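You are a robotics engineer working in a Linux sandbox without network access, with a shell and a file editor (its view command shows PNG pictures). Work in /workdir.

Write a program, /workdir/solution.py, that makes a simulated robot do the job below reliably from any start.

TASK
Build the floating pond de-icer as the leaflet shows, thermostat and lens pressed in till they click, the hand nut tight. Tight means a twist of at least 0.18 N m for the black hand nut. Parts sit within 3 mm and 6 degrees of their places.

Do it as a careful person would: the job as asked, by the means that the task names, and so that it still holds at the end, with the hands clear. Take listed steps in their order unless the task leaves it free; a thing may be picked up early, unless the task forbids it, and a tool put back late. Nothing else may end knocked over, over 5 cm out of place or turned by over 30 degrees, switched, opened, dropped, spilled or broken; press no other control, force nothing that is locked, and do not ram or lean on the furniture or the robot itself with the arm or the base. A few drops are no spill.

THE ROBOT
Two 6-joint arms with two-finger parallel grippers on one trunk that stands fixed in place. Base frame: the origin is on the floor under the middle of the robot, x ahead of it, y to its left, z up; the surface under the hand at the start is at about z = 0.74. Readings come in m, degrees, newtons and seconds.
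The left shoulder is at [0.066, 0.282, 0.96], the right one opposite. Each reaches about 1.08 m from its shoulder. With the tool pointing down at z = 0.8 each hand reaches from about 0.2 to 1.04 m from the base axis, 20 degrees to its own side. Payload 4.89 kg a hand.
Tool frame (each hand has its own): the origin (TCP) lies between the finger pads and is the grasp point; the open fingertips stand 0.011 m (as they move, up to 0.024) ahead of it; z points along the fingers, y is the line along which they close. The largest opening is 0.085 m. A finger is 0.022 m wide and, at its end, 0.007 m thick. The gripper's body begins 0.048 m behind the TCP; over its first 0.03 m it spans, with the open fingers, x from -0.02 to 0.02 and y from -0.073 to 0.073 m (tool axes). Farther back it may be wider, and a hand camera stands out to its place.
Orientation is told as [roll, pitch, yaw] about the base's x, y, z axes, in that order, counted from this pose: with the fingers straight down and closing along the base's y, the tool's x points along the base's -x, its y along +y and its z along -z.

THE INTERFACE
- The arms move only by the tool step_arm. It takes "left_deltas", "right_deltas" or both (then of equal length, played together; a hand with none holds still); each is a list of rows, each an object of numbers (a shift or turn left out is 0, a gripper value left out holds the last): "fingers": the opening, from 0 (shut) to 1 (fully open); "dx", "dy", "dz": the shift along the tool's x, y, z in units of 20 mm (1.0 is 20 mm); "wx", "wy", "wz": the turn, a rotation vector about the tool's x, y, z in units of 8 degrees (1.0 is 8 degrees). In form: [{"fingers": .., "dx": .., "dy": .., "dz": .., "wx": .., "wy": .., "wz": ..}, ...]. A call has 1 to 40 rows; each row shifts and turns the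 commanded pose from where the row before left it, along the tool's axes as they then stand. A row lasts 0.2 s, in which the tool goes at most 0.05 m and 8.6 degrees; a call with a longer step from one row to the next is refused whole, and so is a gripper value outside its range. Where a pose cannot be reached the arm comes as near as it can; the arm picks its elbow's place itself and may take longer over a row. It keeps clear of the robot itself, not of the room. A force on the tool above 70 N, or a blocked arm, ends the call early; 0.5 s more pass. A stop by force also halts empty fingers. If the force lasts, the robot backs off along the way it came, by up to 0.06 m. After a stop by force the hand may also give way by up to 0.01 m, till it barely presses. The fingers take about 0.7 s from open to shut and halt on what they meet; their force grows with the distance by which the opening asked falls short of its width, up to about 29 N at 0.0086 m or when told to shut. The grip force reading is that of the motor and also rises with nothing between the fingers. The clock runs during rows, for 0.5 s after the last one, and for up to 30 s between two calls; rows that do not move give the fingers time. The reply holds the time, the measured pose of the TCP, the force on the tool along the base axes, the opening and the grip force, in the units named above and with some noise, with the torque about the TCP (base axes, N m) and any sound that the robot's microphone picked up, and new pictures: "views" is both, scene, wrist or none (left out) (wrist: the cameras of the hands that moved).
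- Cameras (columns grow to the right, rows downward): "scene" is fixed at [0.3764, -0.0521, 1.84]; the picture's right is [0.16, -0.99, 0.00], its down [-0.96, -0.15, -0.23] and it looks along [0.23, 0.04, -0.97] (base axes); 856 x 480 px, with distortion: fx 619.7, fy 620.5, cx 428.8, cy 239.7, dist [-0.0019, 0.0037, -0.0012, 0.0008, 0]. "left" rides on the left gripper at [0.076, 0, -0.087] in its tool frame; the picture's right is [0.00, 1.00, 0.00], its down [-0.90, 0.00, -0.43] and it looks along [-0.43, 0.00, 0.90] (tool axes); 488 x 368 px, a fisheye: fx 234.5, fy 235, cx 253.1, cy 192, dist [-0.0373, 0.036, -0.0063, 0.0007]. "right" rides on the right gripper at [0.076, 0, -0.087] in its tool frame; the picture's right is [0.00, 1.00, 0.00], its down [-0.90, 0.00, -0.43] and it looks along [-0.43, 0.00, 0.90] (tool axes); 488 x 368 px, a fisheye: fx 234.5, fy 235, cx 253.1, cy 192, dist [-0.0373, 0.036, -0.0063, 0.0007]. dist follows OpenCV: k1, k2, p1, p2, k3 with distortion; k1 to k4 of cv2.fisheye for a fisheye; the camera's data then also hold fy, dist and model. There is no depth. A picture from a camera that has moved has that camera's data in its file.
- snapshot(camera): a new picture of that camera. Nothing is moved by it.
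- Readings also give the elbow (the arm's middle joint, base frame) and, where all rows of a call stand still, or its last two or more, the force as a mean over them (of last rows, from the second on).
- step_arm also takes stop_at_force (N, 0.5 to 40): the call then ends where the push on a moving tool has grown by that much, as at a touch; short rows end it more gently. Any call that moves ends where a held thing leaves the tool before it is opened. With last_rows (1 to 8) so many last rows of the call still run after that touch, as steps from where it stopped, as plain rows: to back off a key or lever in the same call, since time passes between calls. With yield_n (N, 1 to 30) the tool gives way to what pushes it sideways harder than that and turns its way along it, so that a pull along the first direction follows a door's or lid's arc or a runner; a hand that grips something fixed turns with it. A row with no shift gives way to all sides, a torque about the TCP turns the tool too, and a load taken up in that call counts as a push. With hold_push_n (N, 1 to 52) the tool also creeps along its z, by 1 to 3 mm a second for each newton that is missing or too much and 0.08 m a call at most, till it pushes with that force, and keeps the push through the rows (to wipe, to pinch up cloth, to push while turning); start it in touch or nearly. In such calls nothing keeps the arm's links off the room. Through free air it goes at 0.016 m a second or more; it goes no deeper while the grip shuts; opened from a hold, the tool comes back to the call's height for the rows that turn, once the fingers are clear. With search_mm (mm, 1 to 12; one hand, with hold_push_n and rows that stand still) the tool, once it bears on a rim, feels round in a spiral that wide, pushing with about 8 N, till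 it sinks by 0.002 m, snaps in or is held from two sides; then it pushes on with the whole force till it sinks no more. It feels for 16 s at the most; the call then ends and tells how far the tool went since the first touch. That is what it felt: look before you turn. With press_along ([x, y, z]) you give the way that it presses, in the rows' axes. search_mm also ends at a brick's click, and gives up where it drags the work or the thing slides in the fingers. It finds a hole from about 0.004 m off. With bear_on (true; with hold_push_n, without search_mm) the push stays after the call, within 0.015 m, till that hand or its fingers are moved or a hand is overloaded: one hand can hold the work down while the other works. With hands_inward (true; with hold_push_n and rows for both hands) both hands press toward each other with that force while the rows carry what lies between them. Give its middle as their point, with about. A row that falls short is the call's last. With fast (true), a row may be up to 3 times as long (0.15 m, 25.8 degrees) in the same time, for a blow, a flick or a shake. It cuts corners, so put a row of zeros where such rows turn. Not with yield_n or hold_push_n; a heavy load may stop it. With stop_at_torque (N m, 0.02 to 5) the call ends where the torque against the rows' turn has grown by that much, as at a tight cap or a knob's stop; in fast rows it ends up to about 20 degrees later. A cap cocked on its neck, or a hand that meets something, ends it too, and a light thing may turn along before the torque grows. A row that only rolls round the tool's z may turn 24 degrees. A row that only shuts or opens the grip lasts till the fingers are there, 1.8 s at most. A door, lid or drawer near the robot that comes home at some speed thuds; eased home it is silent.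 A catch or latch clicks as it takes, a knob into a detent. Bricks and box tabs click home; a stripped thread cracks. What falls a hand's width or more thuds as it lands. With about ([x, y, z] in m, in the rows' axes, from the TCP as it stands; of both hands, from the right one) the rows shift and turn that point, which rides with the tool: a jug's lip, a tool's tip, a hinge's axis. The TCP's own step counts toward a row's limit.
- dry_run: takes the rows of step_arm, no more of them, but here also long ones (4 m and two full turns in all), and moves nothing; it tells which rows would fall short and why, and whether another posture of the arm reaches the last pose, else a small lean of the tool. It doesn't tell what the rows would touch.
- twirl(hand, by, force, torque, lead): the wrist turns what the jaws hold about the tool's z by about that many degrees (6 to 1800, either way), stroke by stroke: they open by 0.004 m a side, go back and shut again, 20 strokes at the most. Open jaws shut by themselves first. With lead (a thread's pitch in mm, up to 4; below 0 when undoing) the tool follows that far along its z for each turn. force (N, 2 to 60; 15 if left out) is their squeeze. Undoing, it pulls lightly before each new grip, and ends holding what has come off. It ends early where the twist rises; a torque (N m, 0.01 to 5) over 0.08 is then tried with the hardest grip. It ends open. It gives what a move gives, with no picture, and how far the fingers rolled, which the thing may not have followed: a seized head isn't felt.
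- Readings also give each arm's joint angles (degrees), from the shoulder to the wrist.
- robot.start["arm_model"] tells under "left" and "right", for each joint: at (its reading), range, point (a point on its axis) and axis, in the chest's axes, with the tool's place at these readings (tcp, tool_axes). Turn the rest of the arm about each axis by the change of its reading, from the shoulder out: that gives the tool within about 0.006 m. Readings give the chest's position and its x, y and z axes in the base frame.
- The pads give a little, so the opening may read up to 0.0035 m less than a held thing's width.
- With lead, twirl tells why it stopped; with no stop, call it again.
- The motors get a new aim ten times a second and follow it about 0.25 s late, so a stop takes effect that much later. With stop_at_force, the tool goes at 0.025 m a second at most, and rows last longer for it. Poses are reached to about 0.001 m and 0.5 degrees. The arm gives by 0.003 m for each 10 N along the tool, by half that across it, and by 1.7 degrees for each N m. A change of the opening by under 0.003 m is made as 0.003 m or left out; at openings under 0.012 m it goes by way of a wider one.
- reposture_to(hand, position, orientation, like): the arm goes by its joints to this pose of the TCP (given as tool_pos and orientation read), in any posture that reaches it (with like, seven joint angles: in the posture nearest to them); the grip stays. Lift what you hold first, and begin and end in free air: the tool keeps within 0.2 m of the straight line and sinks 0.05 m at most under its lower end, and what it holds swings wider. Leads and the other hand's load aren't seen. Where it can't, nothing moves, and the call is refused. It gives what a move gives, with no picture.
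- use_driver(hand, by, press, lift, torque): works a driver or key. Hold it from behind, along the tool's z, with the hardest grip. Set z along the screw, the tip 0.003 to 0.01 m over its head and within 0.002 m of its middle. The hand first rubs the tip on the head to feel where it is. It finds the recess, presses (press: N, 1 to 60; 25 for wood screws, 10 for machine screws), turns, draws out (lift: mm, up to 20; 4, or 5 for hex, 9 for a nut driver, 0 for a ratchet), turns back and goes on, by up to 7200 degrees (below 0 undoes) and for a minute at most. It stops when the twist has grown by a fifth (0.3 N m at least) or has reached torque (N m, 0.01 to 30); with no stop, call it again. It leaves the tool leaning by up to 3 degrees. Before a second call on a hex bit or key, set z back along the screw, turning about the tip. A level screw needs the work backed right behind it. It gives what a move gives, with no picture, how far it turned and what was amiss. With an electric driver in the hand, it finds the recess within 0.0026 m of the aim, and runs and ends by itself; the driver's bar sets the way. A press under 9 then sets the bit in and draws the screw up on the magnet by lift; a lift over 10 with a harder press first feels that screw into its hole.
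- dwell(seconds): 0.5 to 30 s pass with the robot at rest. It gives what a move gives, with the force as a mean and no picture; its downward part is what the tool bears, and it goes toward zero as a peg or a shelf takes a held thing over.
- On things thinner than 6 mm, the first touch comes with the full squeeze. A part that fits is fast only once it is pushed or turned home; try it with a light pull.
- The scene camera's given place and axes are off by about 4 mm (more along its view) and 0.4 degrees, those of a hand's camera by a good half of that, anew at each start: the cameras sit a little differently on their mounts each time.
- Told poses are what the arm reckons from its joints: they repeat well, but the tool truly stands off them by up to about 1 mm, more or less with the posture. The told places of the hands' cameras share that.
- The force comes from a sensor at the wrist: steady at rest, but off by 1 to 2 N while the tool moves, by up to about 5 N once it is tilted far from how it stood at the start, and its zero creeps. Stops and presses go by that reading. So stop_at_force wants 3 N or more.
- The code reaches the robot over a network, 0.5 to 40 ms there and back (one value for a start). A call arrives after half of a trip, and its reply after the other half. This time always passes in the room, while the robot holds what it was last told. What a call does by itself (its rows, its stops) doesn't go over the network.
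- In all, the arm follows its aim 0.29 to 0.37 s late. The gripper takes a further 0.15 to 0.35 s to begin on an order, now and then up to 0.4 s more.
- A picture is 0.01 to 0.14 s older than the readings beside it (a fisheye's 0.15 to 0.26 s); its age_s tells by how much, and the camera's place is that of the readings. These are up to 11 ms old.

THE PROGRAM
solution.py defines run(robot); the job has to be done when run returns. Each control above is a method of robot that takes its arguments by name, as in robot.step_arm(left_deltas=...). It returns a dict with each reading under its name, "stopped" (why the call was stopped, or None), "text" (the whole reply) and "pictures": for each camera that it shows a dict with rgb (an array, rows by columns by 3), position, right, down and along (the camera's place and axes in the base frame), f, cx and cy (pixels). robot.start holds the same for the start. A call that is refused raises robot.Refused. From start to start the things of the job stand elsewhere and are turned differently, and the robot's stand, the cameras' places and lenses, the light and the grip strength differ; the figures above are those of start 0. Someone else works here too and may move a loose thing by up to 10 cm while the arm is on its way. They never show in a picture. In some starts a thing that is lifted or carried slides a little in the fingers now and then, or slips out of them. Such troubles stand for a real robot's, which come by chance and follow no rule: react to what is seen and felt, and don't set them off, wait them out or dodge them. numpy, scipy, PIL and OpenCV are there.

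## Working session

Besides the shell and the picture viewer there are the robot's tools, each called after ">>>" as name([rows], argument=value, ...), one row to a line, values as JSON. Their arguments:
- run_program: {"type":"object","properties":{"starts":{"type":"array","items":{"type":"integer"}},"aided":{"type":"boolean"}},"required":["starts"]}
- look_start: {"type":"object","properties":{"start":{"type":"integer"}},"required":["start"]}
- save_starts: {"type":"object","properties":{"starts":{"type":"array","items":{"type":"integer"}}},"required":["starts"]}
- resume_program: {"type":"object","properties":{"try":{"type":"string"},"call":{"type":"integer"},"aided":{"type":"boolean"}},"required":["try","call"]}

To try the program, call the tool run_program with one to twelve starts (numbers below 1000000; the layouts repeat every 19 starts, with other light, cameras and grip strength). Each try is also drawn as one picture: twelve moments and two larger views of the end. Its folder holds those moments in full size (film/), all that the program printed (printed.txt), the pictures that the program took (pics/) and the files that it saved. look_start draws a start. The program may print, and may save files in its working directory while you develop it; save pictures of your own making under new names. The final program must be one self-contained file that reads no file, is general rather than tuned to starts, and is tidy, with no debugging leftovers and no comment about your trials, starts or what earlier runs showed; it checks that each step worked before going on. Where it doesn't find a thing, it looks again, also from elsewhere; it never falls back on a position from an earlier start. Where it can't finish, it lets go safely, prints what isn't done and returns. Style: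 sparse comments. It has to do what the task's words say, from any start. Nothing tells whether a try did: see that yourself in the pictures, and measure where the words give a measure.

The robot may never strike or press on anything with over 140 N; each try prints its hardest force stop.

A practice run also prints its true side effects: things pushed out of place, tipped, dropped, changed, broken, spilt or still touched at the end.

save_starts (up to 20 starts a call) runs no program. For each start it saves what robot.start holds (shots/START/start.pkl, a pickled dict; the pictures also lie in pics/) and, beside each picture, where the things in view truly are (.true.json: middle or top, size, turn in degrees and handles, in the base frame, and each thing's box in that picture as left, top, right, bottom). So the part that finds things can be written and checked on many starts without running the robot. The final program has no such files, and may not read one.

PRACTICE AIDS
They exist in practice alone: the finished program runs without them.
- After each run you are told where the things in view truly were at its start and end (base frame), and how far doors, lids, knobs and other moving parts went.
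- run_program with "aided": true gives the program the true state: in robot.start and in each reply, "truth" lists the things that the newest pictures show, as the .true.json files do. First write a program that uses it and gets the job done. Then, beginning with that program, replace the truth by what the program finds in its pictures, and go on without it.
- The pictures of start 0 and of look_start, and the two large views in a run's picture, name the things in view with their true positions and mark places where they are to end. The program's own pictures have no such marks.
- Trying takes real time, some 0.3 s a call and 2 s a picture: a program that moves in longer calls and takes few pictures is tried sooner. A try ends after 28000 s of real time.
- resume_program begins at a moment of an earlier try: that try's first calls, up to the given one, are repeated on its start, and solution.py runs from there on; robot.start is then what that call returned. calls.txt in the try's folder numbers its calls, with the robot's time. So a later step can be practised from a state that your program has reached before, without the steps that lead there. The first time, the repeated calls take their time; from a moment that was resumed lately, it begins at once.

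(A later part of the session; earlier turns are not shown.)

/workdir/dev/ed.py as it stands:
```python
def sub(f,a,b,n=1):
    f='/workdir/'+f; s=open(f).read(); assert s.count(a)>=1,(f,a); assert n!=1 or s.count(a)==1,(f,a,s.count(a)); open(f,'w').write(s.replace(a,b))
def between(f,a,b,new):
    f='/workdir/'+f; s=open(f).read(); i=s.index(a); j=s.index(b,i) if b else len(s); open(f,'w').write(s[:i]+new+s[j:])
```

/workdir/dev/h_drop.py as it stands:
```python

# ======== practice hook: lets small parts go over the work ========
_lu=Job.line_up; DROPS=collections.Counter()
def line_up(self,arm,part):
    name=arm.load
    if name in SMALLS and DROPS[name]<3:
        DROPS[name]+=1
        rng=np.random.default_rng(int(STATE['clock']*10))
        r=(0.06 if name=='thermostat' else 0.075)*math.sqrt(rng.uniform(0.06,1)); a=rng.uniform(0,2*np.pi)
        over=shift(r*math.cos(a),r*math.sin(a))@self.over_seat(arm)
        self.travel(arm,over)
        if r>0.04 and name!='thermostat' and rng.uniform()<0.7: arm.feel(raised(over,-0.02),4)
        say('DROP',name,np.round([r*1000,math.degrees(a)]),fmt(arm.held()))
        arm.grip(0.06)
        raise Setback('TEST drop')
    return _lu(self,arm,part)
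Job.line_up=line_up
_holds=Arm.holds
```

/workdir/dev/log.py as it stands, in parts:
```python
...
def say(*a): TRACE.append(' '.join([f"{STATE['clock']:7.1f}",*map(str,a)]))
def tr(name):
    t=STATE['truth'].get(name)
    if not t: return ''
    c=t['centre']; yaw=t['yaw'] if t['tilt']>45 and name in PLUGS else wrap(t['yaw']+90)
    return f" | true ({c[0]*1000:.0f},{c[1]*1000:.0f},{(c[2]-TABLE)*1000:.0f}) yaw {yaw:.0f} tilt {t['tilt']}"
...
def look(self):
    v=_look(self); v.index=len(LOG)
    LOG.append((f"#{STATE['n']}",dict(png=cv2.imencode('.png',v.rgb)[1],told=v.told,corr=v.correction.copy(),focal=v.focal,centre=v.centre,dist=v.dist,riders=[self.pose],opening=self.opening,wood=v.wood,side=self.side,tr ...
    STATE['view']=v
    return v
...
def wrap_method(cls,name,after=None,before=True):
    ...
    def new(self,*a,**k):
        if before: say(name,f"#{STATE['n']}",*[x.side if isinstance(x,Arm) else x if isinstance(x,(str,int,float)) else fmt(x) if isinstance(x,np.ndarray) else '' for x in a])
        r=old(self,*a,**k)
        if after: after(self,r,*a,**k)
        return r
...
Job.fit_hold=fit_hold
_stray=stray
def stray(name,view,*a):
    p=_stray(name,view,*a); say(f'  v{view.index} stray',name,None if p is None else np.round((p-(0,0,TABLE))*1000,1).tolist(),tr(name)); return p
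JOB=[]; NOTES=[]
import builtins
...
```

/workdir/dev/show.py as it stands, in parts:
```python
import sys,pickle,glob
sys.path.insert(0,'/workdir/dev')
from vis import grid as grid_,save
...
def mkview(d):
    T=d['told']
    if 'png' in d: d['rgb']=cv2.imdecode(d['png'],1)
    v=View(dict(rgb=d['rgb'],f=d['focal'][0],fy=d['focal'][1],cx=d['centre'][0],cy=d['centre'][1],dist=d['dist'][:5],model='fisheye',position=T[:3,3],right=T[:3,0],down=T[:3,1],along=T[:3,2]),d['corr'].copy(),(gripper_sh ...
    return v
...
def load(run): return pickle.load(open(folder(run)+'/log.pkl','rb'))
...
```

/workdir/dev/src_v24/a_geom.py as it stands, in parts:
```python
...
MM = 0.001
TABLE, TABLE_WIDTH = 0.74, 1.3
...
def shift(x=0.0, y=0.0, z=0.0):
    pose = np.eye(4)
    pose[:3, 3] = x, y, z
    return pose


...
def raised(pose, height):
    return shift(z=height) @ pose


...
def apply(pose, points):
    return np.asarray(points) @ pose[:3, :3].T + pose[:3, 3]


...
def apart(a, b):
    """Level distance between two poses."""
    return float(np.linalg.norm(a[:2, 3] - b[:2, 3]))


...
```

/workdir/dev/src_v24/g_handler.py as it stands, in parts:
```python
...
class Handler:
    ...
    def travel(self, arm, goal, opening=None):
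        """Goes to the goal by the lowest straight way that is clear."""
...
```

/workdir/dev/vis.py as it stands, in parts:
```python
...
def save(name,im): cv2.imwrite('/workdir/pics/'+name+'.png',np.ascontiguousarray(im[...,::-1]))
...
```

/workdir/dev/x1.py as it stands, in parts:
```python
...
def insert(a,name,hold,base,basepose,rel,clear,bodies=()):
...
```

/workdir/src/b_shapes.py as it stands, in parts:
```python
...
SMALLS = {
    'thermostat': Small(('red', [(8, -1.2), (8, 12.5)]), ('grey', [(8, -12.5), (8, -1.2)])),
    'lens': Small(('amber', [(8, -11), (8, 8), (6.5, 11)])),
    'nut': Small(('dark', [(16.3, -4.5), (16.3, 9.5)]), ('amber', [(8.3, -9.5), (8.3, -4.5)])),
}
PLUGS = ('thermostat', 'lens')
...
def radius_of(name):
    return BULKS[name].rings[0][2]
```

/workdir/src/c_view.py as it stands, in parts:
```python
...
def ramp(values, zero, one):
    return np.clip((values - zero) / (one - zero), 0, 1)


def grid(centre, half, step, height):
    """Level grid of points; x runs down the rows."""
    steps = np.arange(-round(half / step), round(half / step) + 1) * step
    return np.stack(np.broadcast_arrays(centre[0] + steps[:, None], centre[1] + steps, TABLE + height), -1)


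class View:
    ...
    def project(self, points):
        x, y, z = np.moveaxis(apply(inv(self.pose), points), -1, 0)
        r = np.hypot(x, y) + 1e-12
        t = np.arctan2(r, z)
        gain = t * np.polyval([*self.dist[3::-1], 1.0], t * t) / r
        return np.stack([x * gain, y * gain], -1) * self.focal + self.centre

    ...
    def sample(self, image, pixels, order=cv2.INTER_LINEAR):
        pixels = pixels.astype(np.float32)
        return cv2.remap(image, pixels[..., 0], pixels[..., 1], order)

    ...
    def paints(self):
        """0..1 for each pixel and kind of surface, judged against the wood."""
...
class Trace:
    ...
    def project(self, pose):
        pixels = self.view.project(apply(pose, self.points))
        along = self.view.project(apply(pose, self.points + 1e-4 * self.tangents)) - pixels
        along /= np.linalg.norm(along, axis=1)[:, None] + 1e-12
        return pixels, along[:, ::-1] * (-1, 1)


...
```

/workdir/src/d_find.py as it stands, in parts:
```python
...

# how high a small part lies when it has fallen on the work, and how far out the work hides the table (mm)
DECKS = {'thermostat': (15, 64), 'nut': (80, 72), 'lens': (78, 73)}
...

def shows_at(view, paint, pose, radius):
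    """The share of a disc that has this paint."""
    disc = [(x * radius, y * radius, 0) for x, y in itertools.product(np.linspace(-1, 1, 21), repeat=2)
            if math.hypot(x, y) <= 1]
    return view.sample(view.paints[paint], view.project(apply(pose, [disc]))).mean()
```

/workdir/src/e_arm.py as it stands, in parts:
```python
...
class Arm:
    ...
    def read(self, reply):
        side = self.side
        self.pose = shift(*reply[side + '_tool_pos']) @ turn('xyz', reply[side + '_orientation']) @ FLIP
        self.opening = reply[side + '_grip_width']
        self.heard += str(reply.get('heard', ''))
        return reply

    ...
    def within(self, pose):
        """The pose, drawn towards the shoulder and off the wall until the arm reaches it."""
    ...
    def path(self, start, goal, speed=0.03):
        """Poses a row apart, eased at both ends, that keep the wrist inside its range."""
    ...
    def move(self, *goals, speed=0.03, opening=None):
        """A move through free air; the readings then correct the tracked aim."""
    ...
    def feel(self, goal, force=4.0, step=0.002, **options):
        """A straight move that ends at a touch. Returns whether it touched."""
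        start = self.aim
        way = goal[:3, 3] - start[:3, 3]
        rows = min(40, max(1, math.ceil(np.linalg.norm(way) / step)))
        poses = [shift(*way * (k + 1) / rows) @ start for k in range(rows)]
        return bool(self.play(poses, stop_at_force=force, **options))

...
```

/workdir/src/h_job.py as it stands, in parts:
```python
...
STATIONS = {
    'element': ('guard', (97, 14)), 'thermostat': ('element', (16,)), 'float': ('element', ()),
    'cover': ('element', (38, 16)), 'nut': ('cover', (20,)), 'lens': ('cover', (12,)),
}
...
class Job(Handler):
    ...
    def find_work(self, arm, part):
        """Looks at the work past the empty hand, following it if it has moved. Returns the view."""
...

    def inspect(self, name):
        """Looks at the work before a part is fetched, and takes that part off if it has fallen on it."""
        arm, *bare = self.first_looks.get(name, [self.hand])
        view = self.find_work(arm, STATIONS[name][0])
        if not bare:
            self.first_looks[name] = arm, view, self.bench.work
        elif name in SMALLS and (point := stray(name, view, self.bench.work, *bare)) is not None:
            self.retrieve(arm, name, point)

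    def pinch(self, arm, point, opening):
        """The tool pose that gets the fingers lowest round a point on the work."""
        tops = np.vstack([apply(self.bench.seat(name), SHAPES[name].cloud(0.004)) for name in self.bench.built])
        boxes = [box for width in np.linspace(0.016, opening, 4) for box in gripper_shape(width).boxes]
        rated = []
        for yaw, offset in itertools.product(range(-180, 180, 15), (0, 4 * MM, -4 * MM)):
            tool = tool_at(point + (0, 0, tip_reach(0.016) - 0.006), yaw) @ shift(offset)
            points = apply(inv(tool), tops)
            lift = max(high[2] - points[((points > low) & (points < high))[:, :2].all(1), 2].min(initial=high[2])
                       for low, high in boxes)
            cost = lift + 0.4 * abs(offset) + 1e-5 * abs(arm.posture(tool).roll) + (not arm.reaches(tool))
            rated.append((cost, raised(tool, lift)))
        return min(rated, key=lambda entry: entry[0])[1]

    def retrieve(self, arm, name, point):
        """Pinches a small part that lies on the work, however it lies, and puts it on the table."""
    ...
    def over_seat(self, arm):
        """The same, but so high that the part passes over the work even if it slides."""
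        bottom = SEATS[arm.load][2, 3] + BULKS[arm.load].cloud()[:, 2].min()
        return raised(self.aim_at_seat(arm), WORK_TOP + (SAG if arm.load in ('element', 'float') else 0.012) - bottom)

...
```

>>> run_program(starts=[82,83,84,85,86], aided=true)

```text
start 82: the program ran to its end; ended at 600 s after 262 calls; force stops 0; side effects: di thermostat on the floor; picture: runs/026_start82/film.png
truly, at the start (base frame, m): slotted heater guard middle [0.828, 0.095, 0.79], turned -92.0 degrees; heating element middle [0.667, -0.071, 0.774], turned -115.0 degrees; ring float middle [0.766, 0.297, 0.759], turned -81.0 degrees; teal cover middle [0.838, -0.097, 0.748], turned -110.0 degrees; red thermostat middle [0.617, 0.077, 0.748], turned -88.0 degrees; black hand nut middle [0.761, -0.213, 0.749], turned 15.0 degrees; amber lens middle [0.708, 0.138, 0.748], turned -14.0 degrees
truly, at the end (base frame, m): slotted heater guard middle [0.6, -0.039, 0.79], turned -92.0 degrees; heating element middle [0.6, -0.04, 0.784], turned -91.0 degrees; ring float middle [0.766, 0.297, 0.759], turned -81.0 degrees; teal cover middle [0.838, -0.097, 0.748], turned -110.0 degrees; black hand nut middle [0.761, -0.213, 0.749], turned 15.0 degrees; amber lens middle [0.708, 0.138, 0.748], turned -14.0 degrees
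261 Trying again: TEST drop.
377 Trying again: the thermostat is nowhere to be seen.
484 Trying again: the thermostat is nowhere to be seen.
591 Trying again: the thermostat is nowhere to be seen.
591 Not done: thermostat, float, cover, nut, lens (the thermostat is nowhere to be seen).
END 600 s, cpu 46 calls 262 views 94

start 83: the program ran to its end; ended at 265 s after 125 calls; force stops 0; side effects: none; picture: runs/026_start83/film.png
truly, at the start (base frame, m): slotted heater guard middle [0.75, 0.069, 0.79], turned -85.0 degrees; heating element middle [0.557, -0.027, 0.774], turned 12.0 degrees; ring float middle [0.597, 0.314, 0.759], turned -119.0 degrees; teal cover middle [0.773, -0.104, 0.748], turned -166.0 degrees; red thermostat middle [0.707, -0.206, 0.748], turned -11.0 degrees; black hand nut middle [0.599, -0.178, 0.749], turned 118.0 degrees; amber lens middle [0.758, 0.287, 0.748], turned -152.0 degrees; leaflet middle [0.969, 0.022, 0.873], turned -86.0 degrees
truly, at the end (base frame, m): slotted heater guard middle [0.462, 0.14, 0.79], turned -91.0 degrees; heating element middle [0.462, 0.141, 0.784], turned -91.0 degrees; ring float middle [0.597, 0.314, 0.759], turned -119.0 degrees; teal cover middle [0.773, -0.104, 0.748], turned -166.0 degrees; red thermostat middle [0.449, 0.086, 0.769], turned 107.0 degrees; black hand nut middle [0.599, -0.178, 0.749], turned 118.0 degrees; amber lens middle [0.758, 0.287, 0.748], turned -152.0 degrees
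258 Trying again: TEST drop.
260 Not done: thermostat, float, cover, nut, lens (too many indices for array: array is 1-dimensional, but 2 were indexed).
END 265 s, cpu 15 calls 125 views 40

start 84: the program ran to its end; ended at 323 s after 153 calls; force stops 0; side effects: none; picture: runs/026_start84/film.png
truly, at the start (base frame, m): slotted heater guard middle [0.687, -0.082, 0.79], turned -170.0 degrees; heating element middle [0.725, -0.265, 0.774], turned -78.0 degrees; ring float middle [0.754, 0.115, 0.759], turned -178.0 degrees; teal cover middle [0.87, -0.3, 0.748], turned -105.0 degrees; red thermostat middle [0.576, -0.284, 0.748], turned 25.0 degrees; black hand nut middle [0.856, -0.443, 0.749], turned 70.0 degrees; amber lens middle [0.703, 0.263, 0.748], turned 29.0 degrees
truly, at the end (base frame, m): slotted heater guard middle [0.561, 0.0, 0.79], turned -91.0 degrees; heating element middle [0.561, 0.0, 0.784], turned -90.0 degrees; ring float middle [0.754, 0.115, 0.759], turned -178.0 degrees; teal cover middle [0.87, -0.3, 0.748], turned -105.0 degrees; red thermostat middle [0.559, -0.024, 0.752], turned -165.0 degrees; black hand nut middle [0.856, -0.443, 0.749], turned 70.0 degrees; amber lens middle [0.703, 0.263, 0.748], turned 29.0 degrees
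224 Trying again: TEST drop.
316 Trying again: TEST drop.
318 Not done: thermostat, float, cover, nut, lens (too many indices for array: array is 1-dimensional, but 2 were indexed).
END 323 s, cpu 17 calls 153 views 51

start 85: the program ran to its end; ended at 566 s after 256 calls; force stops 0; side effects: none; picture: runs/026_start85/film.png
truly, at the start (base frame, m): slotted heater guard middle [0.82, 0.088, 0.79], turned -97.0 degrees; heating element middle [0.758, -0.097, 0.774], turned -8.0 degrees; ring float middle [0.758, 0.308, 0.759], turned -94.0 degrees; teal cover middle [0.916, -0.123, 0.748], turned -102.0 degrees; red thermostat middle [0.794, -0.286, 0.748], turned 76.0 degrees; black hand nut middle [0.9, -0.292, 0.749], turned -157.0 degrees; amber lens middle [0.897, 0.328, 0.748], turned 105.0 degrees
truly, at the end (base frame, m): slotted heater guard middle [0.58, -0.121, 0.79], turned -91.0 degrees; heating element middle [0.581, -0.12, 0.784], turned -91.0 degrees; ring float middle [0.758, 0.308, 0.759], turned -94.0 degrees; teal cover middle [0.916, -0.123, 0.748], turned -102.0 degrees; red thermostat middle [0.512, -0.119, 0.789], turned -121.0 degrees; black hand nut middle [0.9, -0.292, 0.749], turned -157.0 degrees; amber lens middle [0.897, 0.328, 0.748], turned 105.0 degrees
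56 Trying again: the guard has slipped out of the fingers.
57 Trying again: the work has slipped out of the fingers.
238 Trying again: TEST drop.
347 Trying again: the thermostat is nowhere to be seen.
452 Trying again: the thermostat is nowhere to be seen.
558 Trying again: the thermostat is nowhere to be seen.
558 Not done: thermostat, float, cover, nut, lens (the thermostat is nowhere to be seen).
END 566 s, cpu 47 calls 256 views 93

start 86: the program ran to its end; ended at 288 s after 134 calls; force stops 0; side effects: none; picture: runs/026_start86/film.png
truly, at the start (base frame, m): slotted heater guard middle [0.593, 0.016, 0.79], turned 91.0 degrees; heating element middle [0.545, -0.173, 0.774], turned -86.0 degrees; ring float middle [0.529, 0.214, 0.759], turned -83.0 degrees; teal cover middle [0.717, -0.246, 0.748], turned -97.0 degrees; red thermostat middle [0.754, -0.016, 0.748], turned -180.0 degrees; black hand nut middle [0.661, -0.367, 0.749], turned -106.0 degrees; amber lens middle [0.811, 0.21, 0.748], turned 137.0 degrees
truly, at the end (base frame, m): slotted heater guard middle [0.56, 0.0, 0.79], turned -89.0 degrees; heating element middle [0.56, 0.001, 0.784], turned -89.0 degrees; ring float middle [0.529, 0.214, 0.759], turned -83.0 degrees; teal cover middle [0.717, -0.246, 0.748], turned -97.0 degrees; red thermostat middle [0.571, -0.031, 0.748], turned -110.0 degrees; black hand nut middle [0.661, -0.367, 0.749], turned -106.0 degrees; amber lens middle [0.811, 0.21, 0.748], turned 137.0 degrees
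168 Trying again: the thermostat has moved.
280 Trying again: TEST drop.
283 Not done: thermostat, float, cover, nut, lens (too many indices for array: array is 1-dimensional, but 2 were indexed).
END 288 s, cpu 17 calls 134 views 45
```

```bash
cd /workdir && sed -i "s/fmt(x) if isinstance(x,np.ndarray) else ''/fmt(x) if isinstance(x,np.ndarray) and x.ndim==2 else ''/" dev/log.py; grep -H -E "DROP|stray" runs/026_*/trace.txt | cut -c6-200; sed -n '/DROP/,+6p' runs/026_start82/trace.txt | cut -c1-200;  sed -n '/slipped/,+12p' runs/026_start85/trace.txt | cut -c1-200 | head -30; A=""; for s in 82 83 84 85 86; do A="$A 26:$s/$(grep stray runs/026_start$s/trace.txt | head -2 | sed 's/.* v\([0-9]*\) .*/\1/' | paste -sd,)/raw"; done; python3 dev/ov.py 400 $A
```

```text
026_start82/trace.txt:  259.1 DROP thermostat [ 16. 158.] (455.4,8.1,131.7) yaw -0.5 tilt 0.1
026_start82/trace.txt:  269.6   v39 stray thermostat None  | true (234,248,-732) yaw -13 tilt 90
026_start82/trace.txt:  386.2   v58 stray thermostat None  | true (234,248,-732) yaw -13 tilt 90
026_start82/trace.txt:  493.1   v76 stray thermostat None  | true (234,248,-732) yaw -13 tilt 90
026_start83/trace.txt:  255.9 DROP thermostat [ 58. 285.] (447.5,86.1,132.2) yaw -1.5 tilt 0.3
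026_start83/trace.txt:  260.3   v39 stray thermostat [450.2, 77.9, 15.0]  | true (449,86,29) yaw -163 tilt 15
026_start84/trace.txt:  222.9 DROP thermostat [ 37. 334.] (562.2,-16.5,132.0) yaw 0.0 tilt 0.0
026_start84/trace.txt:  226.3   v35 stray thermostat None  | true (519,-328,8) yaw 168 tilt 90
026_start84/trace.txt:  313.9 DROP thermostat [ 39. 309.] (553.9,-31.1,132.0) yaw -0.0 tilt 0.0
026_start84/trace.txt:  318.3   v50 stray thermostat [560.6, -25.6, 15.0]  | true (559,-24,12) yaw -75 tilt 0
026_start85/trace.txt:  235.8 DROP thermostat [ 37. 179.] (492.8,1.1,132.4) yaw -0.4 tilt 0.1
026_start85/trace.txt:  240.3   v38 stray thermostat None  | true (493,1,49) yaw -31 tilt 0
026_start85/trace.txt:  356.0   v57 stray thermostat None  | true (513,-119,49) yaw -31 tilt 0
026_start85/trace.txt:  460.9   v75 stray thermostat None  | true (493,2,49) yaw -31 tilt 0
026_start86/trace.txt:  174.7   v29 stray thermostat None  | true (719,-100,8) yaw -43 tilt 90
026_start86/trace.txt:  278.8 DROP thermostat [ 38. 254.] (517.5,-36.5,133.4) yaw 1.3 tilt 0.1
026_start86/trace.txt:  283.4   v44 stray thermostat [577.2, -33.9, 15.0]  | true (571,-31,8) yaw -110 tilt 90
  259.1 DROP thermostat [ 16. 158.] (455.4,8.1,131.7) yaw -0.5 tilt 0.1
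  260.8    >> #122 left {}  ['heard: thud, thud'] z 157.4 F [0.1, 0.3, -0.4] Tz 0.01 w 0.0601
  260.8 !! Trying again: TEST drop.
  260.8 recover #122
  260.8 mount #122 thermostat
  260.8 find_work #122 right element
  269.6   v39 fit element (500.7,1.4,10.0) yaw -0.9 tilt 0.0 m 0.81 moved 0.2  | true (502,1,44) yaw -1 tilt 0
   55.8 !! Trying again: the guard has slipped out of the fingers.
   55.8 recover #28
   56.7    >> #29 left {} r3 the held thing left the tool; the commanded pose is now the measured one [] z 133.7 F [0.0, -0.4, -0.6] Tz -0.01 w 0.0
   56.7 !! Trying again: the work has slipped out of the fingers.
   56.7 recover #29
   58.1 set_out #30
   58.1 glance #30 guard
   66.8   v11 fit guard (568.4,-3.3,-0.0) yaw 2.3 tilt 0.0 m 0.57 moved 0.9  | true (573,-3,50) yaw 2 tilt 0
   66.8 calibrate #33 right (568.4,-3.3,-0.0) yaw 2.3 tilt 0.0
   82.7   v12 fit guard (568.5,-3.1,-0.0) yaw 2.2 tilt 0.0 m 0.63 moved 0.3  | true (573,-3,50) yaw 2 tilt 0
   82.7   corr [-0.37  4.07 -2.05 -0.22  0.05  0.15] (572.3,-3.5,-0.0) yaw 2.5 tilt 0.0
   82.7 relocate #41 right guard
   82.7 pick #41 right guard 
```

View /workdir/pics/a.png

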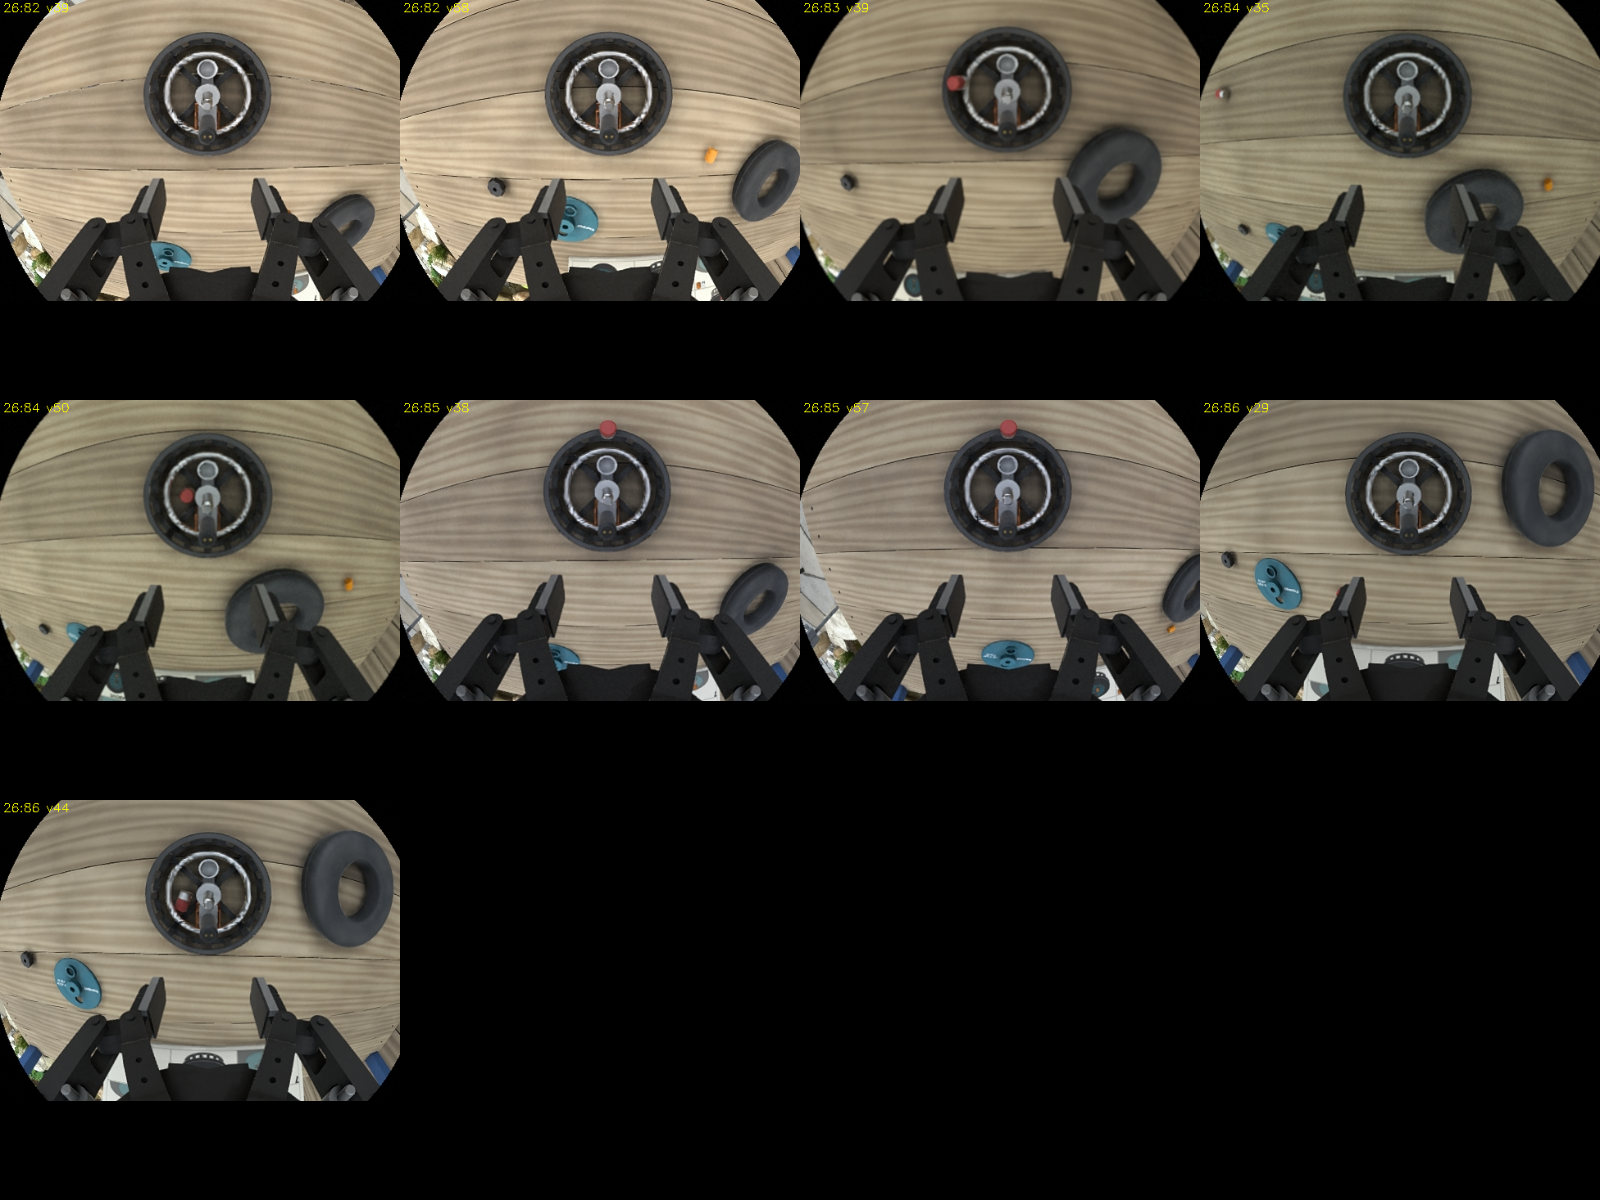

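```bash
cd /workdir && python3 - <<'E'
exec(open('dev/ed.py').read())
between('src/d_find.py',"# how high a small part lies when","def shows_at(",'''def plug_on_work(name, views, work):
    """The point on the work at which most of these views show a plug's colour, or None."""
    paint = SMALLS[name].paints[0]
    cells = np.stack([apply(work, grid((0, 0), 0.12, 2 * MM, z * MM - TABLE)) for z in range(8, 112, 3)])
    shares = (np.mean([view.sample(view.paints[paint], view.project(level)) for view in views], 0) for level in cells)
    scores = np.stack([cv2.GaussianBlur(share ** 2, (0, 0), 3) for share in shares])
    point = cells[np.unravel_index(scores.argmax(), scores.shape)]
    return point if scores.max() > 0.15 and apart(shift(*point), work) < 0.08 else None


def nut_on_work(view, work, bare_view, bare_work):
    """The point on the cover or the float where the picture has changed as if the nut lay there, or None."""
    cells = grid((0, 0), 0.1, MM, 0.08 - TABLE)
    radii = np.linalg.norm(cells[..., :2], axis=2)
    now, then = (v.sample(v.hues, v.project(apply(w, cells))) for v, w in ((view, work), (bare_view, bare_work)))
    change = ramp(np.linalg.norm(now - then - np.median(now - then, (0, 1)), axis=2), 0.08, 0.2)
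    if cv2.blur(change * (radii < 0.072), (13, 13)).max() < 0.55:
        return None
    disc = np.float32(radii[80:-80, 80:-80] < radius_of('nut'))
    scores = cv2.GaussianBlur(cv2.filter2D(change, -1, disc), (0, 0), 3) * (radii < 0.082)
    return apply(work, cells[np.unravel_index(scores.argmax(), scores.shape)])


''')
between('src/h_job.py',"    def inspect(self, name):","    def pinch(",'''    def inspect(self, name):
        """Looks at the work before a part is fetched, and takes that part off if it has fallen on it."""
        arm, *bare = self.first_looks.get(name, [self.hand])
        views, point = [self.find_work(arm, STATIONS[name][0])], None
        if not bare:
            self.first_looks[name] = arm, views[0], self.bench.work
        elif name == 'nut':
            point = nut_on_work(views[0], self.bench.work, *bare)
        elif name in PLUGS:
            for side in (0.05, -0.1):
                arm.move(arm.within(arm.aim @ shift(y=side)))
                views.append(arm.look())
            point = plug_on_work(name, views, self.bench.work)
        if point is not None:
            self.retrieve(arm, name, point)

''')
between('dev/log.py',"_stray=stray","JOB=[]; NOTES",'''def _pt(p): return None if p is None else np.round((p-(0,0,TABLE))*1000,1).tolist()
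_pw=plug_on_work; _nw=nut_on_work
def plug_on_work(name,views,*a):
    p=_pw(name,views,*a); say(f'  v{views[0].index} stray',name,_pt(p),tr(name)); return p
def nut_on_work(view,*a):
    p=_nw(view,*a); say(f'  v{view.index} stray nut',_pt(p),tr('nut')); return p
''')
between('dev/h_drop.py',"        over=shift(","        say('DROP'","""        over=self.over_seat(arm); over=shift(*(self.bench.work-over@arm.grasp.hold)[:2,3]+(r*math.cos(a),r*math.sin(a)))@over
        self.travel(arm,over)
        arm.feel(raised(over,-0.06 if name=='thermostat' else -0.04*rng.uniform(0.5,1)),4,0.003)
""")
sub('dev/h_drop.py',"r=(0.06 if name=='thermostat' else 0.075)*math.sqrt(rng.uniform(0.06,1))","r=(0.066 if name=='thermostat' else 0.075)*math.sqrt(rng.uniform(0.15,1))")
sub('dev/h_drop.py',"DROPS[name]<3","DROPS[name]<(2 if name=='thermostat' else 3)")
E
dev/make.sh log dev/h_drop.py
```

```text
1926 solution.py
```

>>> run_program(starts=[82,83,84,85,86], aided=true)

```text
start 82: the program ran to its end; ended at 1747 s after 786 calls; force stops 0; side effects: none; picture: runs/027_start82/film.png
truly, at the start (base frame, m): slotted heater guard middle [0.828, 0.095, 0.79], turned -92.0 degrees; heating element middle [0.667, -0.071, 0.774], turned -115.0 degrees; ring float middle [0.766, 0.297, 0.759], turned -81.0 degrees; teal cover middle [0.838, -0.097, 0.748], turned -110.0 degrees; red thermostat middle [0.617, 0.077, 0.748], turned -88.0 degrees; black hand nut middle [0.761, -0.213, 0.749], turned 15.0 degrees; amber lens middle [0.708, 0.138, 0.748], turned -14.0 degrees
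truly, at the end (base frame, m): slotted heater guard middle [0.521, -0.058, 0.79], turned -93.0 degrees; heating element middle [0.522, -0.058, 0.784], turned -93.0 degrees; ring float middle [0.521, -0.058, 0.79], turned -84.0 degrees; teal cover middle [0.522, -0.057, 0.817], turned -93.0 degrees; black hand nut middle [0.521, -0.058, 0.835], turned -84.0 degrees; amber lens middle [0.487, -0.055, 0.825], turned 153.0 degrees
255 Trying again: the thermostat has slipped out of the fingers.
308 Trying again: TEST drop.
523 Trying again: TEST drop.
882 Trying again: TEST drop.
982 Trying again: TEST drop.
1042 Trying again: the nut has slipped out of the fingers.
1075 Trying again: the nut has slipped out of the fingers.
1443 Trying again: TEST drop.
1525 Trying again: TEST drop.
1639 Trying again: TEST drop.
END 1747 s, cpu 71 calls 786 views 206

start 83: the program ran to its end; ended at 608 s after 275 calls; force stops 0; side effects: none; picture: runs/027_start83/film.png
truly, at the start (base frame, m): slotted heater guard middle [0.75, 0.069, 0.79], turned -85.0 degrees; heating element middle [0.557, -0.027, 0.774], turned 12.0 degrees; ring float middle [0.597, 0.314, 0.759], turned -119.0 degrees; teal cover middle [0.773, -0.104, 0.748], turned -166.0 degrees; red thermostat middle [0.707, -0.206, 0.748], turned -11.0 degrees; black hand nut middle [0.599, -0.178, 0.749], turned 118.0 degrees; amber lens middle [0.758, 0.287, 0.748], turned -152.0 degrees; leaflet middle [0.969, 0.022, 0.873], turned -86.0 degrees
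truly, at the end (base frame, m): slotted heater guard middle [0.56, 0.0, 0.79], turned -91.0 degrees; heating element middle [0.56, 0.0, 0.784], turned -91.0 degrees; ring float middle [0.597, 0.314, 0.759], turned -119.0 degrees; teal cover middle [0.773, -0.104, 0.748], turned -166.0 degrees; red thermostat middle [0.456, 0.117, 0.753], turned -169.0 degrees; black hand nut middle [0.599, -0.178, 0.749], turned 118.0 degrees; amber lens middle [0.758, 0.287, 0.748], turned -152.0 degrees
264 Trying again: TEST drop.
379 Trying again: the thermostat is nowhere to be seen.
489 Trying again: the thermostat is nowhere to be seen.
600 Trying again: the thermostat is nowhere to be seen.
600 Not done: thermostat, float, cover, nut, lens (the thermostat is nowhere to be seen).
END 608 s, cpu 45 calls 275 views 100

start 84: the program ran to its end; ended at 825 s after 368 calls; force stops 0; side effects: none; picture: runs/027_start84/film.png
truly, at the start (base frame, m): slotted heater guard middle [0.687, -0.082, 0.79], turned -170.0 degrees; heating element middle [0.725, -0.265, 0.774], turned -78.0 degrees; ring float middle [0.754, 0.115, 0.759], turned -178.0 degrees; teal cover middle [0.87, -0.3, 0.748], turned -105.0 degrees; red thermostat middle [0.576, -0.284, 0.748], turned 25.0 degrees; black hand nut middle [0.856, -0.443, 0.749], turned 70.0 degrees; amber lens middle [0.703, 0.263, 0.748], turned 29.0 degrees
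truly, at the end (base frame, m): slotted heater guard middle [0.541, 0.02, 0.79], turned -91.0 degrees; heating element middle [0.541, 0.02, 0.784], turned -91.0 degrees; ring float middle [0.754, 0.115, 0.759], turned -178.0 degrees; teal cover middle [0.87, -0.3, 0.748], turned -105.0 degrees; red thermostat middle [0.546, -0.148, 0.753], turned 33.0 degrees; black hand nut middle [0.856, -0.443, 0.749], turned 70.0 degrees; amber lens middle [0.703, 0.263, 0.748], turned 29.0 degrees
230 Trying again: TEST drop.
459 Trying again: TEST drop.
577 Trying again: the thermostat is nowhere to be seen.
705 Trying again: the thermostat is nowhere to be seen.
817 Trying again: the thermostat is nowhere to be seen.
817 Not done: thermostat, float, cover, nut, lens (the thermostat is nowhere to be seen).
END 825 s, cpu 55 calls 368 views 131

start 85: the program ran to its end; ended at 613 s after 272 calls; force stops 0; side effects: none; picture: runs/027_start85/film.png
truly, at the start (base frame, m): slotted heater guard middle [0.82, 0.088, 0.79], turned -97.0 degrees; heating element middle [0.758, -0.097, 0.774], turned -8.0 degrees; ring float middle [0.758, 0.308, 0.759], turned -94.0 degrees; teal cover middle [0.916, -0.123, 0.748], turned -102.0 degrees; red thermostat middle [0.794, -0.286, 0.748], turned 76.0 degrees; black hand nut middle [0.9, -0.292, 0.749], turned -157.0 degrees; amber lens middle [0.897, 0.328, 0.748], turned 105.0 degrees
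truly, at the end (base frame, m): slotted heater guard middle [0.58, -0.12, 0.79], turned -91.0 degrees; heating element middle [0.58, -0.12, 0.784], turned -91.0 degrees; ring float middle [0.758, 0.308, 0.759], turned -94.0 degrees; teal cover middle [0.916, -0.123, 0.748], turned -102.0 degrees; red thermostat middle [0.611, -0.069, 0.761], turned 112.0 degrees; black hand nut middle [0.9, -0.292, 0.749], turned -157.0 degrees; amber lens middle [0.897, 0.328, 0.748], turned 105.0 degrees
222 Trying again: TEST drop.
354 Trying again: the thermostat is nowhere to be seen.
480 Trying again: the thermostat is nowhere to be seen.
606 Trying again: the thermostat is nowhere to be seen.
606 Not done: thermostat, float, cover, nut, lens (the thermostat is nowhere to be seen).
END 614 s, cpu 44 calls 272 views 96

start 86: the program ran to its end; ended at 1785 s after 793 calls; force stops 0; side effects: none; picture: runs/027_start86/film.png
truly, at the start (base frame, m): slotted heater guard middle [0.593, 0.016, 0.79], turned 91.0 degrees; heating element middle [0.545, -0.173, 0.774], turned -86.0 degrees; ring float middle [0.529, 0.214, 0.759], turned -83.0 degrees; teal cover middle [0.717, -0.246, 0.748], turned -97.0 degrees; red thermostat middle [0.754, -0.016, 0.748], turned -180.0 degrees; black hand nut middle [0.661, -0.367, 0.749], turned -106.0 degrees; amber lens middle [0.811, 0.21, 0.748], turned 137.0 degrees
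truly, at the end (base frame, m): slotted heater guard middle [0.578, -0.021, 0.79], turned -89.0 degrees; heating element middle [0.578, -0.021, 0.784], turned -88.0 degrees; ring float middle [0.577, -0.02, 0.79], turned -81.0 degrees; teal cover middle [0.578, -0.021, 0.817], turned -89.0 degrees; black hand nut middle [0.578, -0.021, 0.835], turned -125.0 degrees; amber lens middle [0.543, -0.022, 0.825], turned -59.0 degrees
261 Trying again: TEST drop.
390 Trying again: the thermostat has moved.
591 Trying again: TEST drop.
1001 Trying again: TEST drop.
1069 Trying again: TEST drop.
1140 Trying again: TEST drop.
1530 Trying again: TEST drop.
1609 Trying again: TEST drop.
1672 Trying again: TEST drop.
END 1785 s, cpu 68 calls 793 views 208
```

```bash
cd /workdir; for s in 82 83 84 85 86; do echo == $s; awk '/DROP/{f=1} /release/{f=0} f' runs/027_start$s/trace.txt | grep -E "DROP|stray|retrieve|move_work|survey| put |!!|stop_at_force': 4}|'nut'|'thermostat'" | grep -v TEST | cut -c1-185; done
```

```text
== 82
  306.6 DROP thermostat [47. 59.] (525.6,42.1,71.2) yaw 12.3 tilt 0.2
  324.4   v46 stray thermostat [497.9, 30.7, 8.0]  | true (502,34,8) yaw -49 tilt 90
  324.4 retrieve #153 right thermostat 
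  353.7 survey #161 
  387.6 move_work #177
  417.9 survey #187 
  430.3    [ 0.342 -0.552] (951.0,99.0,0.0) yaw 0.0 tilt 0.0 {'float': [0.768, 0.303], 'cover': [0.837, -0.096], 'nut': [0.759, -0.213], 'lens': [0.708, 0.138], 'thermostat': [0.498, 0.
  466.9 put #209 left (502.5,33.8,12.5) yaw -94.5 tilt 0.0
  520.9 DROP thermostat [ 30. 260.] (614.5,-29.5,72.3) yaw 29.0 tilt 0.2
  540.5   v72 stray thermostat [614.1, -5.7, 20.0]  | true (614,-5,12) yaw 106 tilt 0
  540.5 retrieve #238 right thermostat 
  562.9 survey #245 
  597.1 move_work #261
  627.9 survey #271 
  640.5    [ 0.342 -0.552] (951.0,99.0,0.0) yaw 0.0 tilt 0.0 {'float': [0.768, 0.303], 'cover': [0.837, -0.096], 'nut': [0.759, -0.213], 'lens': [0.708, 0.138], 'thermostat': [0.615, -0
  880.3 DROP nut [ 51. 200.] (473.1,-76.9,92.4) yaw -4.6 tilt 0.1
  887.2   v121 stray nut [466.2, -79.1, 80.0]  | true (463,-83,81) yaw 97 tilt 36
  887.2 retrieve #396 right nut 
  902.1 put #400 right (500.0,-250.0,9.5) yaw 0.0 tilt 0.0
  939.7 put #416 right (495.6,-252.3,9.5) yaw -146.9 tilt 0.0
  980.9 DROP nut [ 32. 272.] (521.7,-91.6,105.3) yaw 40.2 tilt 0.2
  986.5   v129 stray nut [523.4, -93.1, 80.0]  | true (521,-93,83) yaw 112 tilt 0
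  986.5 retrieve #438 right nut 
 1002.8 put #442 right (500.0,-250.0,9.5) yaw -0.0 tilt 0.0
 1041.5 !! Trying again: the nut has slipped out of the fingers.
 1045.2   v134 stray nut None  | true (506,-186,9) yaw 108 tilt 0
 1075.2 !! Trying again: the nut has slipped out of the fingers.
 1078.5   v140 stray nut None  | true (510,-163,9) yaw 19 tilt 0
 1099.6 put #491 right (500.0,-250.0,9.5) yaw 0.0 tilt 0.0
 1441.3 DROP lens [68. 79.] (533.4,9.5,92.2) yaw -2.7 tilt 0.2
 1458.2   v169 stray lens [532.0, 10.2, 77.0]  | true (533,10,80) yaw -66 tilt 0
 1458.2 retrieve #649 right lens 
 1473.7 put #653 right (500.0,-250.0,11.0) yaw 0.0 tilt 0.0
 1523.3 DROP lens [ 65. 328.] (576.2,-91.7,97.1) yaw -2.5 tilt 0.1
 1534.1   v177 stray lens None  | true (687,-89,8) yaw 100 tilt 90
 1556.8 put #697 right (500.0,-250.0,8.0) yaw -45.0 tilt 90.0
 1594.1 put #714 right (480.0,-250.0,11.0) yaw -44.7 tilt 0.0
 1636.9 DROP lens [66. 47.] (565.8,-9.1,109.5) yaw -2.8 tilt 0.1
 1646.7   v194 stray lens [567.3, -3.7, 74.0]  | true (567,-5,80) yaw -114 tilt 0
 1646.7 retrieve #742 right lens 
 1661.5 put #746 right (500.0,-250.0,11.0) yaw -0.0 tilt 0.0
== 83
  261.8 DROP thermostat [ 52. 339.] (510.3,121.2,77.0) yaw -2.0 tilt 0.1
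  272.2   v39 stray thermostat None  | true (456,117,13) yaw -169 tilt 180
  280.9 survey #133 
  314.3 move_work #149
  345.6 survey #159 
  378.9 !! Trying again: the thermostat is nowhere to be seen.
  392.3   v60 stray thermostat None  | true (456,117,13) yaw -169 tilt 180
  392.3 survey #182 
  425.4 move_work #198
  455.2 survey #208 
  488.7 !! Trying again: the thermostat is nowhere to be seen.
  502.8   v80 stray thermostat None  | true (456,117,13) yaw -169 tilt 180
  502.8 survey #231 
  536.3 move_work #247
  566.5 survey #257 
  599.5 !! Trying again: the thermostat is nowhere to be seen.
  599.5 !! Not done: thermostat, float, cover, nut, lens (the thermostat is nowhere to be seen).
== 84
  228.7 DROP thermostat [46. 89.] (563.1,47.0,72.0) yaw -1.4 tilt 0.2
  240.4   v35 stray thermostat [561.2, 23.7, 17.0]  | true (563,28,8) yaw 159 tilt 90
  240.4 retrieve #113 right thermostat 
  270.5 survey #121 
  304.7 move_work #137
  334.6 survey #147 
  346.5    [ 0.342 -0.75 ] (954.0,-102.0,0.0) yaw 0.0 tilt 0.0 {'float': [0.759, 0.117], 'cover': [0.87, -0.3], 'nut': [0.858, -0.444], 'lens': [0.702, 0.261], 'thermostat': [0.561, 0.0
  376.4 put #168 left (500.0,250.0,8.0) yaw 0.0 tilt 90.0
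  410.8 put #184 left (498.3,252.3,12.5) yaw 44.2 tilt 0.0
  457.7    >> #204 left {'stop_at_force': 4} r20 ok [] z 104.6 F [-0.3, 0.8, 1.2] Tz 0.01 w 0.016
  457.7 DROP thermostat [ 47. 344.] (586.9,-133.6,79.1) yaw -0.9 tilt 0.1
  476.4   v65 stray thermostat None  | true (546,-146,13) yaw 32 tilt 180
  478.9 survey #215 
  512.7 move_work #231
  543.5 survey #241 
  576.9 !! Trying again: the thermostat is nowhere to be seen.
  590.4   v86 stray thermostat None  | true (546,-146,13) yaw 32 tilt 180
  590.4 survey #264 
  602.9    [ 0.342 -0.75 ] (954.0,-102.0,0.0) yaw 0.0 tilt 0.0 {'float': [0.759, 0.117], 'cover': [0.87, -0.3], 'nut': [0.858, -0.447], 'lens': [0.702, 0.261], 'thermostat': [0.543, -0.
  612.0 survey #275 
  645.0 move_work #291
  671.5 survey #301 
  705.4 !! Trying again: the thermostat is nowhere to be seen.
  718.9   v111 stray thermostat None  | true (546,-148,13) yaw 33 tilt 180
  718.9 survey #324 
  752.0 move_work #340
  783.0 survey #350 
  816.6 !! Trying again: the thermostat is nowhere to be seen.
  816.6 !! Not done: thermostat, float, cover, nut, lens (the thermostat is nowhere to be seen).
== 85
  220.3 DROP thermostat [46.  8.] (606.7,6.0,89.8) yaw -1.6 tilt 0.2
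  230.4   v35 stray thermostat [599.8, 47.9, 17.0]  | true (591,50,22) yaw 108 tilt 115
  230.4 retrieve #112 right thermostat 
  257.5 survey #120 
  291.4 move_work #136
  320.8 survey #146 
  353.5 !! Trying again: the thermostat is nowhere to be seen.
  366.7   v56 stray thermostat [618.1, -71.6, 17.0]  | true (610,-70,21) yaw 110 tilt 117
  366.7 retrieve #169 right thermostat 
  384.2 survey #174 
  417.1 move_work #190
  446.6 survey #200 
  479.6 !! Trying again: the thermostat is nowhere to be seen.
  492.9   v76 stray thermostat [601.9, 48.1, 14.0]  | true (592,50,21) yaw 111 tilt 120
  492.9 retrieve #223 right thermostat 
  510.4 survey #228 
  543.5 move_work #244
  573.0 survey #254 
  605.5 !! Trying again: the thermostat is nowhere to be seen.
  605.5 !! Not done: thermostat, float, cover, nut, lens (the thermostat is nowhere to be seen).
== 86
  259.7 DROP thermostat [ 64. 285.] (577.3,-61.0,71.1) yaw 1.3 tilt 0.1
  271.1   v39 stray thermostat [560.9, -26.2, 14.0]  | true (559,-28,8) yaw -50 tilt 90
  271.1 retrieve #128 right thermostat 
  295.8 survey #135 
  328.8 move_work #151
  358.8 survey #161 
  370.9    [ 0.246 -0.648] (852.0,-3.0,0.0) yaw 0.0 tilt 0.0 {'float': [0.534, 0.219], 'cover': [0.717, -0.246], 'nut': [0.663, -0.369], 'lens': [0.81, 0.21], 'thermostat': [0.564, -0.0
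  389.5 !! Trying again: the thermostat has moved.
  400.8   v59 stray thermostat None  | true (591,29,8) yaw -19 tilt 90
  433.4 put #198 left (500.0,390.0,8.0) yaw 0.0 tilt 90.0
  479.8 put #215 left (500.0,390.0,8.0) yaw 0.0 tilt 90.0
  509.6 put #231 left (500.0,390.0,8.0) yaw 0.0 tilt 90.0
  540.4 put #247 left (560.0,390.0,12.5) yaw -45.0 tilt 0.0
  589.7 DROP thermostat [ 53. 101.] (431.1,31.8,71.2) yaw -13.0 tilt 0.2
  607.4   v84 stray thermostat [443.9, 5.0, 17.0]  | true (443,10,8) yaw -136 tilt 90
  607.4 retrieve #277 right thermostat 
  637.2 survey #285 
  671.0 move_work #301
  700.9 survey #311 
  713.2    [ 0.246 -0.648] (852.0,-3.0,0.0) yaw 0.0 tilt 0.0 {'float': [0.534, 0.219], 'cover': [0.717, -0.246], 'nut': [0.663, -0.366], 'lens': [0.81, 0.21], 'thermostat': [0.45, 0.009
  746.3 put #332 left (500.0,390.0,8.0) yaw 0.0 tilt 90.0
  782.3 put #349 left (560.0,390.0,12.5) yaw -44.0 tilt 0.0
  999.2 DROP nut [ 41. 104.] (568.8,19.1,99.3) yaw 0.4 tilt 0.3
 1005.6   v140 stray nut [569.2, 18.8, 80.0]  | true (566,25,83) yaw -20 tilt 0
 1005.6 retrieve #459 right nut 
 1020.5 put #463 right (500.0,-250.0,9.5) yaw 0.0 tilt 0.0
 1068.0 DROP nut [ 54. 128.] (544.6,20.9,92.5) yaw 0.2 tilt 0.2
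 1074.6   v145 stray nut [552.3, 14.7, 80.0]  | true (545,22,83) yaw -22 tilt 0
 1074.6 retrieve #487 right nut 
 1091.1 put #491 right (500.0,-250.0,9.5) yaw 0.0 tilt 0.0
 1138.7 DROP nut [ 60. 136.] (535.8,20.4,99.3) yaw 0.2 tilt 0.1
 1145.1   v150 stray nut [530.8, 28.4, 80.0]  | true (528,29,81) yaw -29 tilt 40
 1145.1 retrieve #515 right nut 
 1160.0 put #519 right (500.0,-250.0,9.5) yaw 0.0 tilt 0.0
 1528.0 DROP lens [69. 39.] (630.4,20.6,96.7) yaw 1.1 tilt 0.1
 1545.4   v175 stray lens [630.1, 20.8, 77.0]  | true (629,21,80) yaw -12 tilt 0
 1545.4 retrieve #680 right lens 
 1559.5 put #684 right (500.0,-250.0,11.0) yaw 0.0 tilt 0.0
 1607.5 DROP lens [ 62. 164.] (517.7,-5.5,106.0) yaw 0.8 tilt 0.1
 1618.9   v183 stray lens None  | true (379,49,11) yaw -7 tilt 0
 1622.5 survey #716 
 1671.0 DROP lens [ 46. 278.] (584.4,-67.1,105.3) yaw 31.2 tilt 0.1
 1689.3   v196 stray lens [584.2, -70.2, 83.0]  | true (584,-68,85) yaw 30 tilt 0
 1689.3 retrieve #750 right lens 
 1703.4 put #754 right (500.0,-250.0,11.0) yaw 0.0 tilt 0.0
```

```bash
cd /workdir && cat > dev/t_ud.py <<'E'
import sys; sys.path.insert(0,'/workdir/dev')
from show import *
ims=[]
for run,idx in (('27:84',[65,86,87,88,97,98,99,100]),('27:83',[39,51,52,54,60,63]),('27:85',[35,36])):
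    L=load(run)
    for i in idx:
        v=mkview(L[i][1]); t=L[i][1]['truth'].get('thermostat')
        if not t: continue
        c=v.project(np.array(t['centre'])); k=5
        im=cv2.warpAffine(v.rgb,np.array([[k,0,100-k*c[0]],[0,k,100-k*c[1]]]),(200,200),flags=cv2.INTER_CUBIC); cv2.putText(im,f'{run} {i}',(3,14),0,.5,(255,255,0),1)
        r=cv2.warpAffine(np.uint8(np.dstack([v.paints['red'],v.paints['grey'],v.paints['wood']])*255),np.array([[k,0,100-k*c[0]],[0,k,100-k*c[1]]]),(200,200))
        ims.append(np.vstack([im,r]))
save('a',grid_(ims,8))
E
python3 dev/t_ud.py; grep -A8 " 602.9" runs/027_start84/trace.txt | cut -c1-150
```

```text
  602.9    [ 0.342 -0.75 ] (954.0,-102.0,0.0) yaw 0.0 tilt 0.0 {'float': [0.759, 0.117], 'cover': [0.87, -0.3], 'nut': [0.858, -0.447], 'lens': [0.702
  612.0 survey #275 
  645.0 move_work #291
  645.0 find_work #291 left element
  653.8   v102 fit element (560.7,0.3,10.0) yaw -0.9 tilt 0.0 m 0.78 moved 1.2  | true (561,0,44) yaw -1 tilt 0
  668.7    >> #299 left {'stop_at_force': 4.5} r13 ok [] z 136.7 F [0.0, 1.2, -1.1] Tz 0.02 w 0.0076
  671.5 glance #301 thermostat
  671.5 survey #301 
  705.4 !! Trying again: the thermostat is nowhere to be seen.
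```

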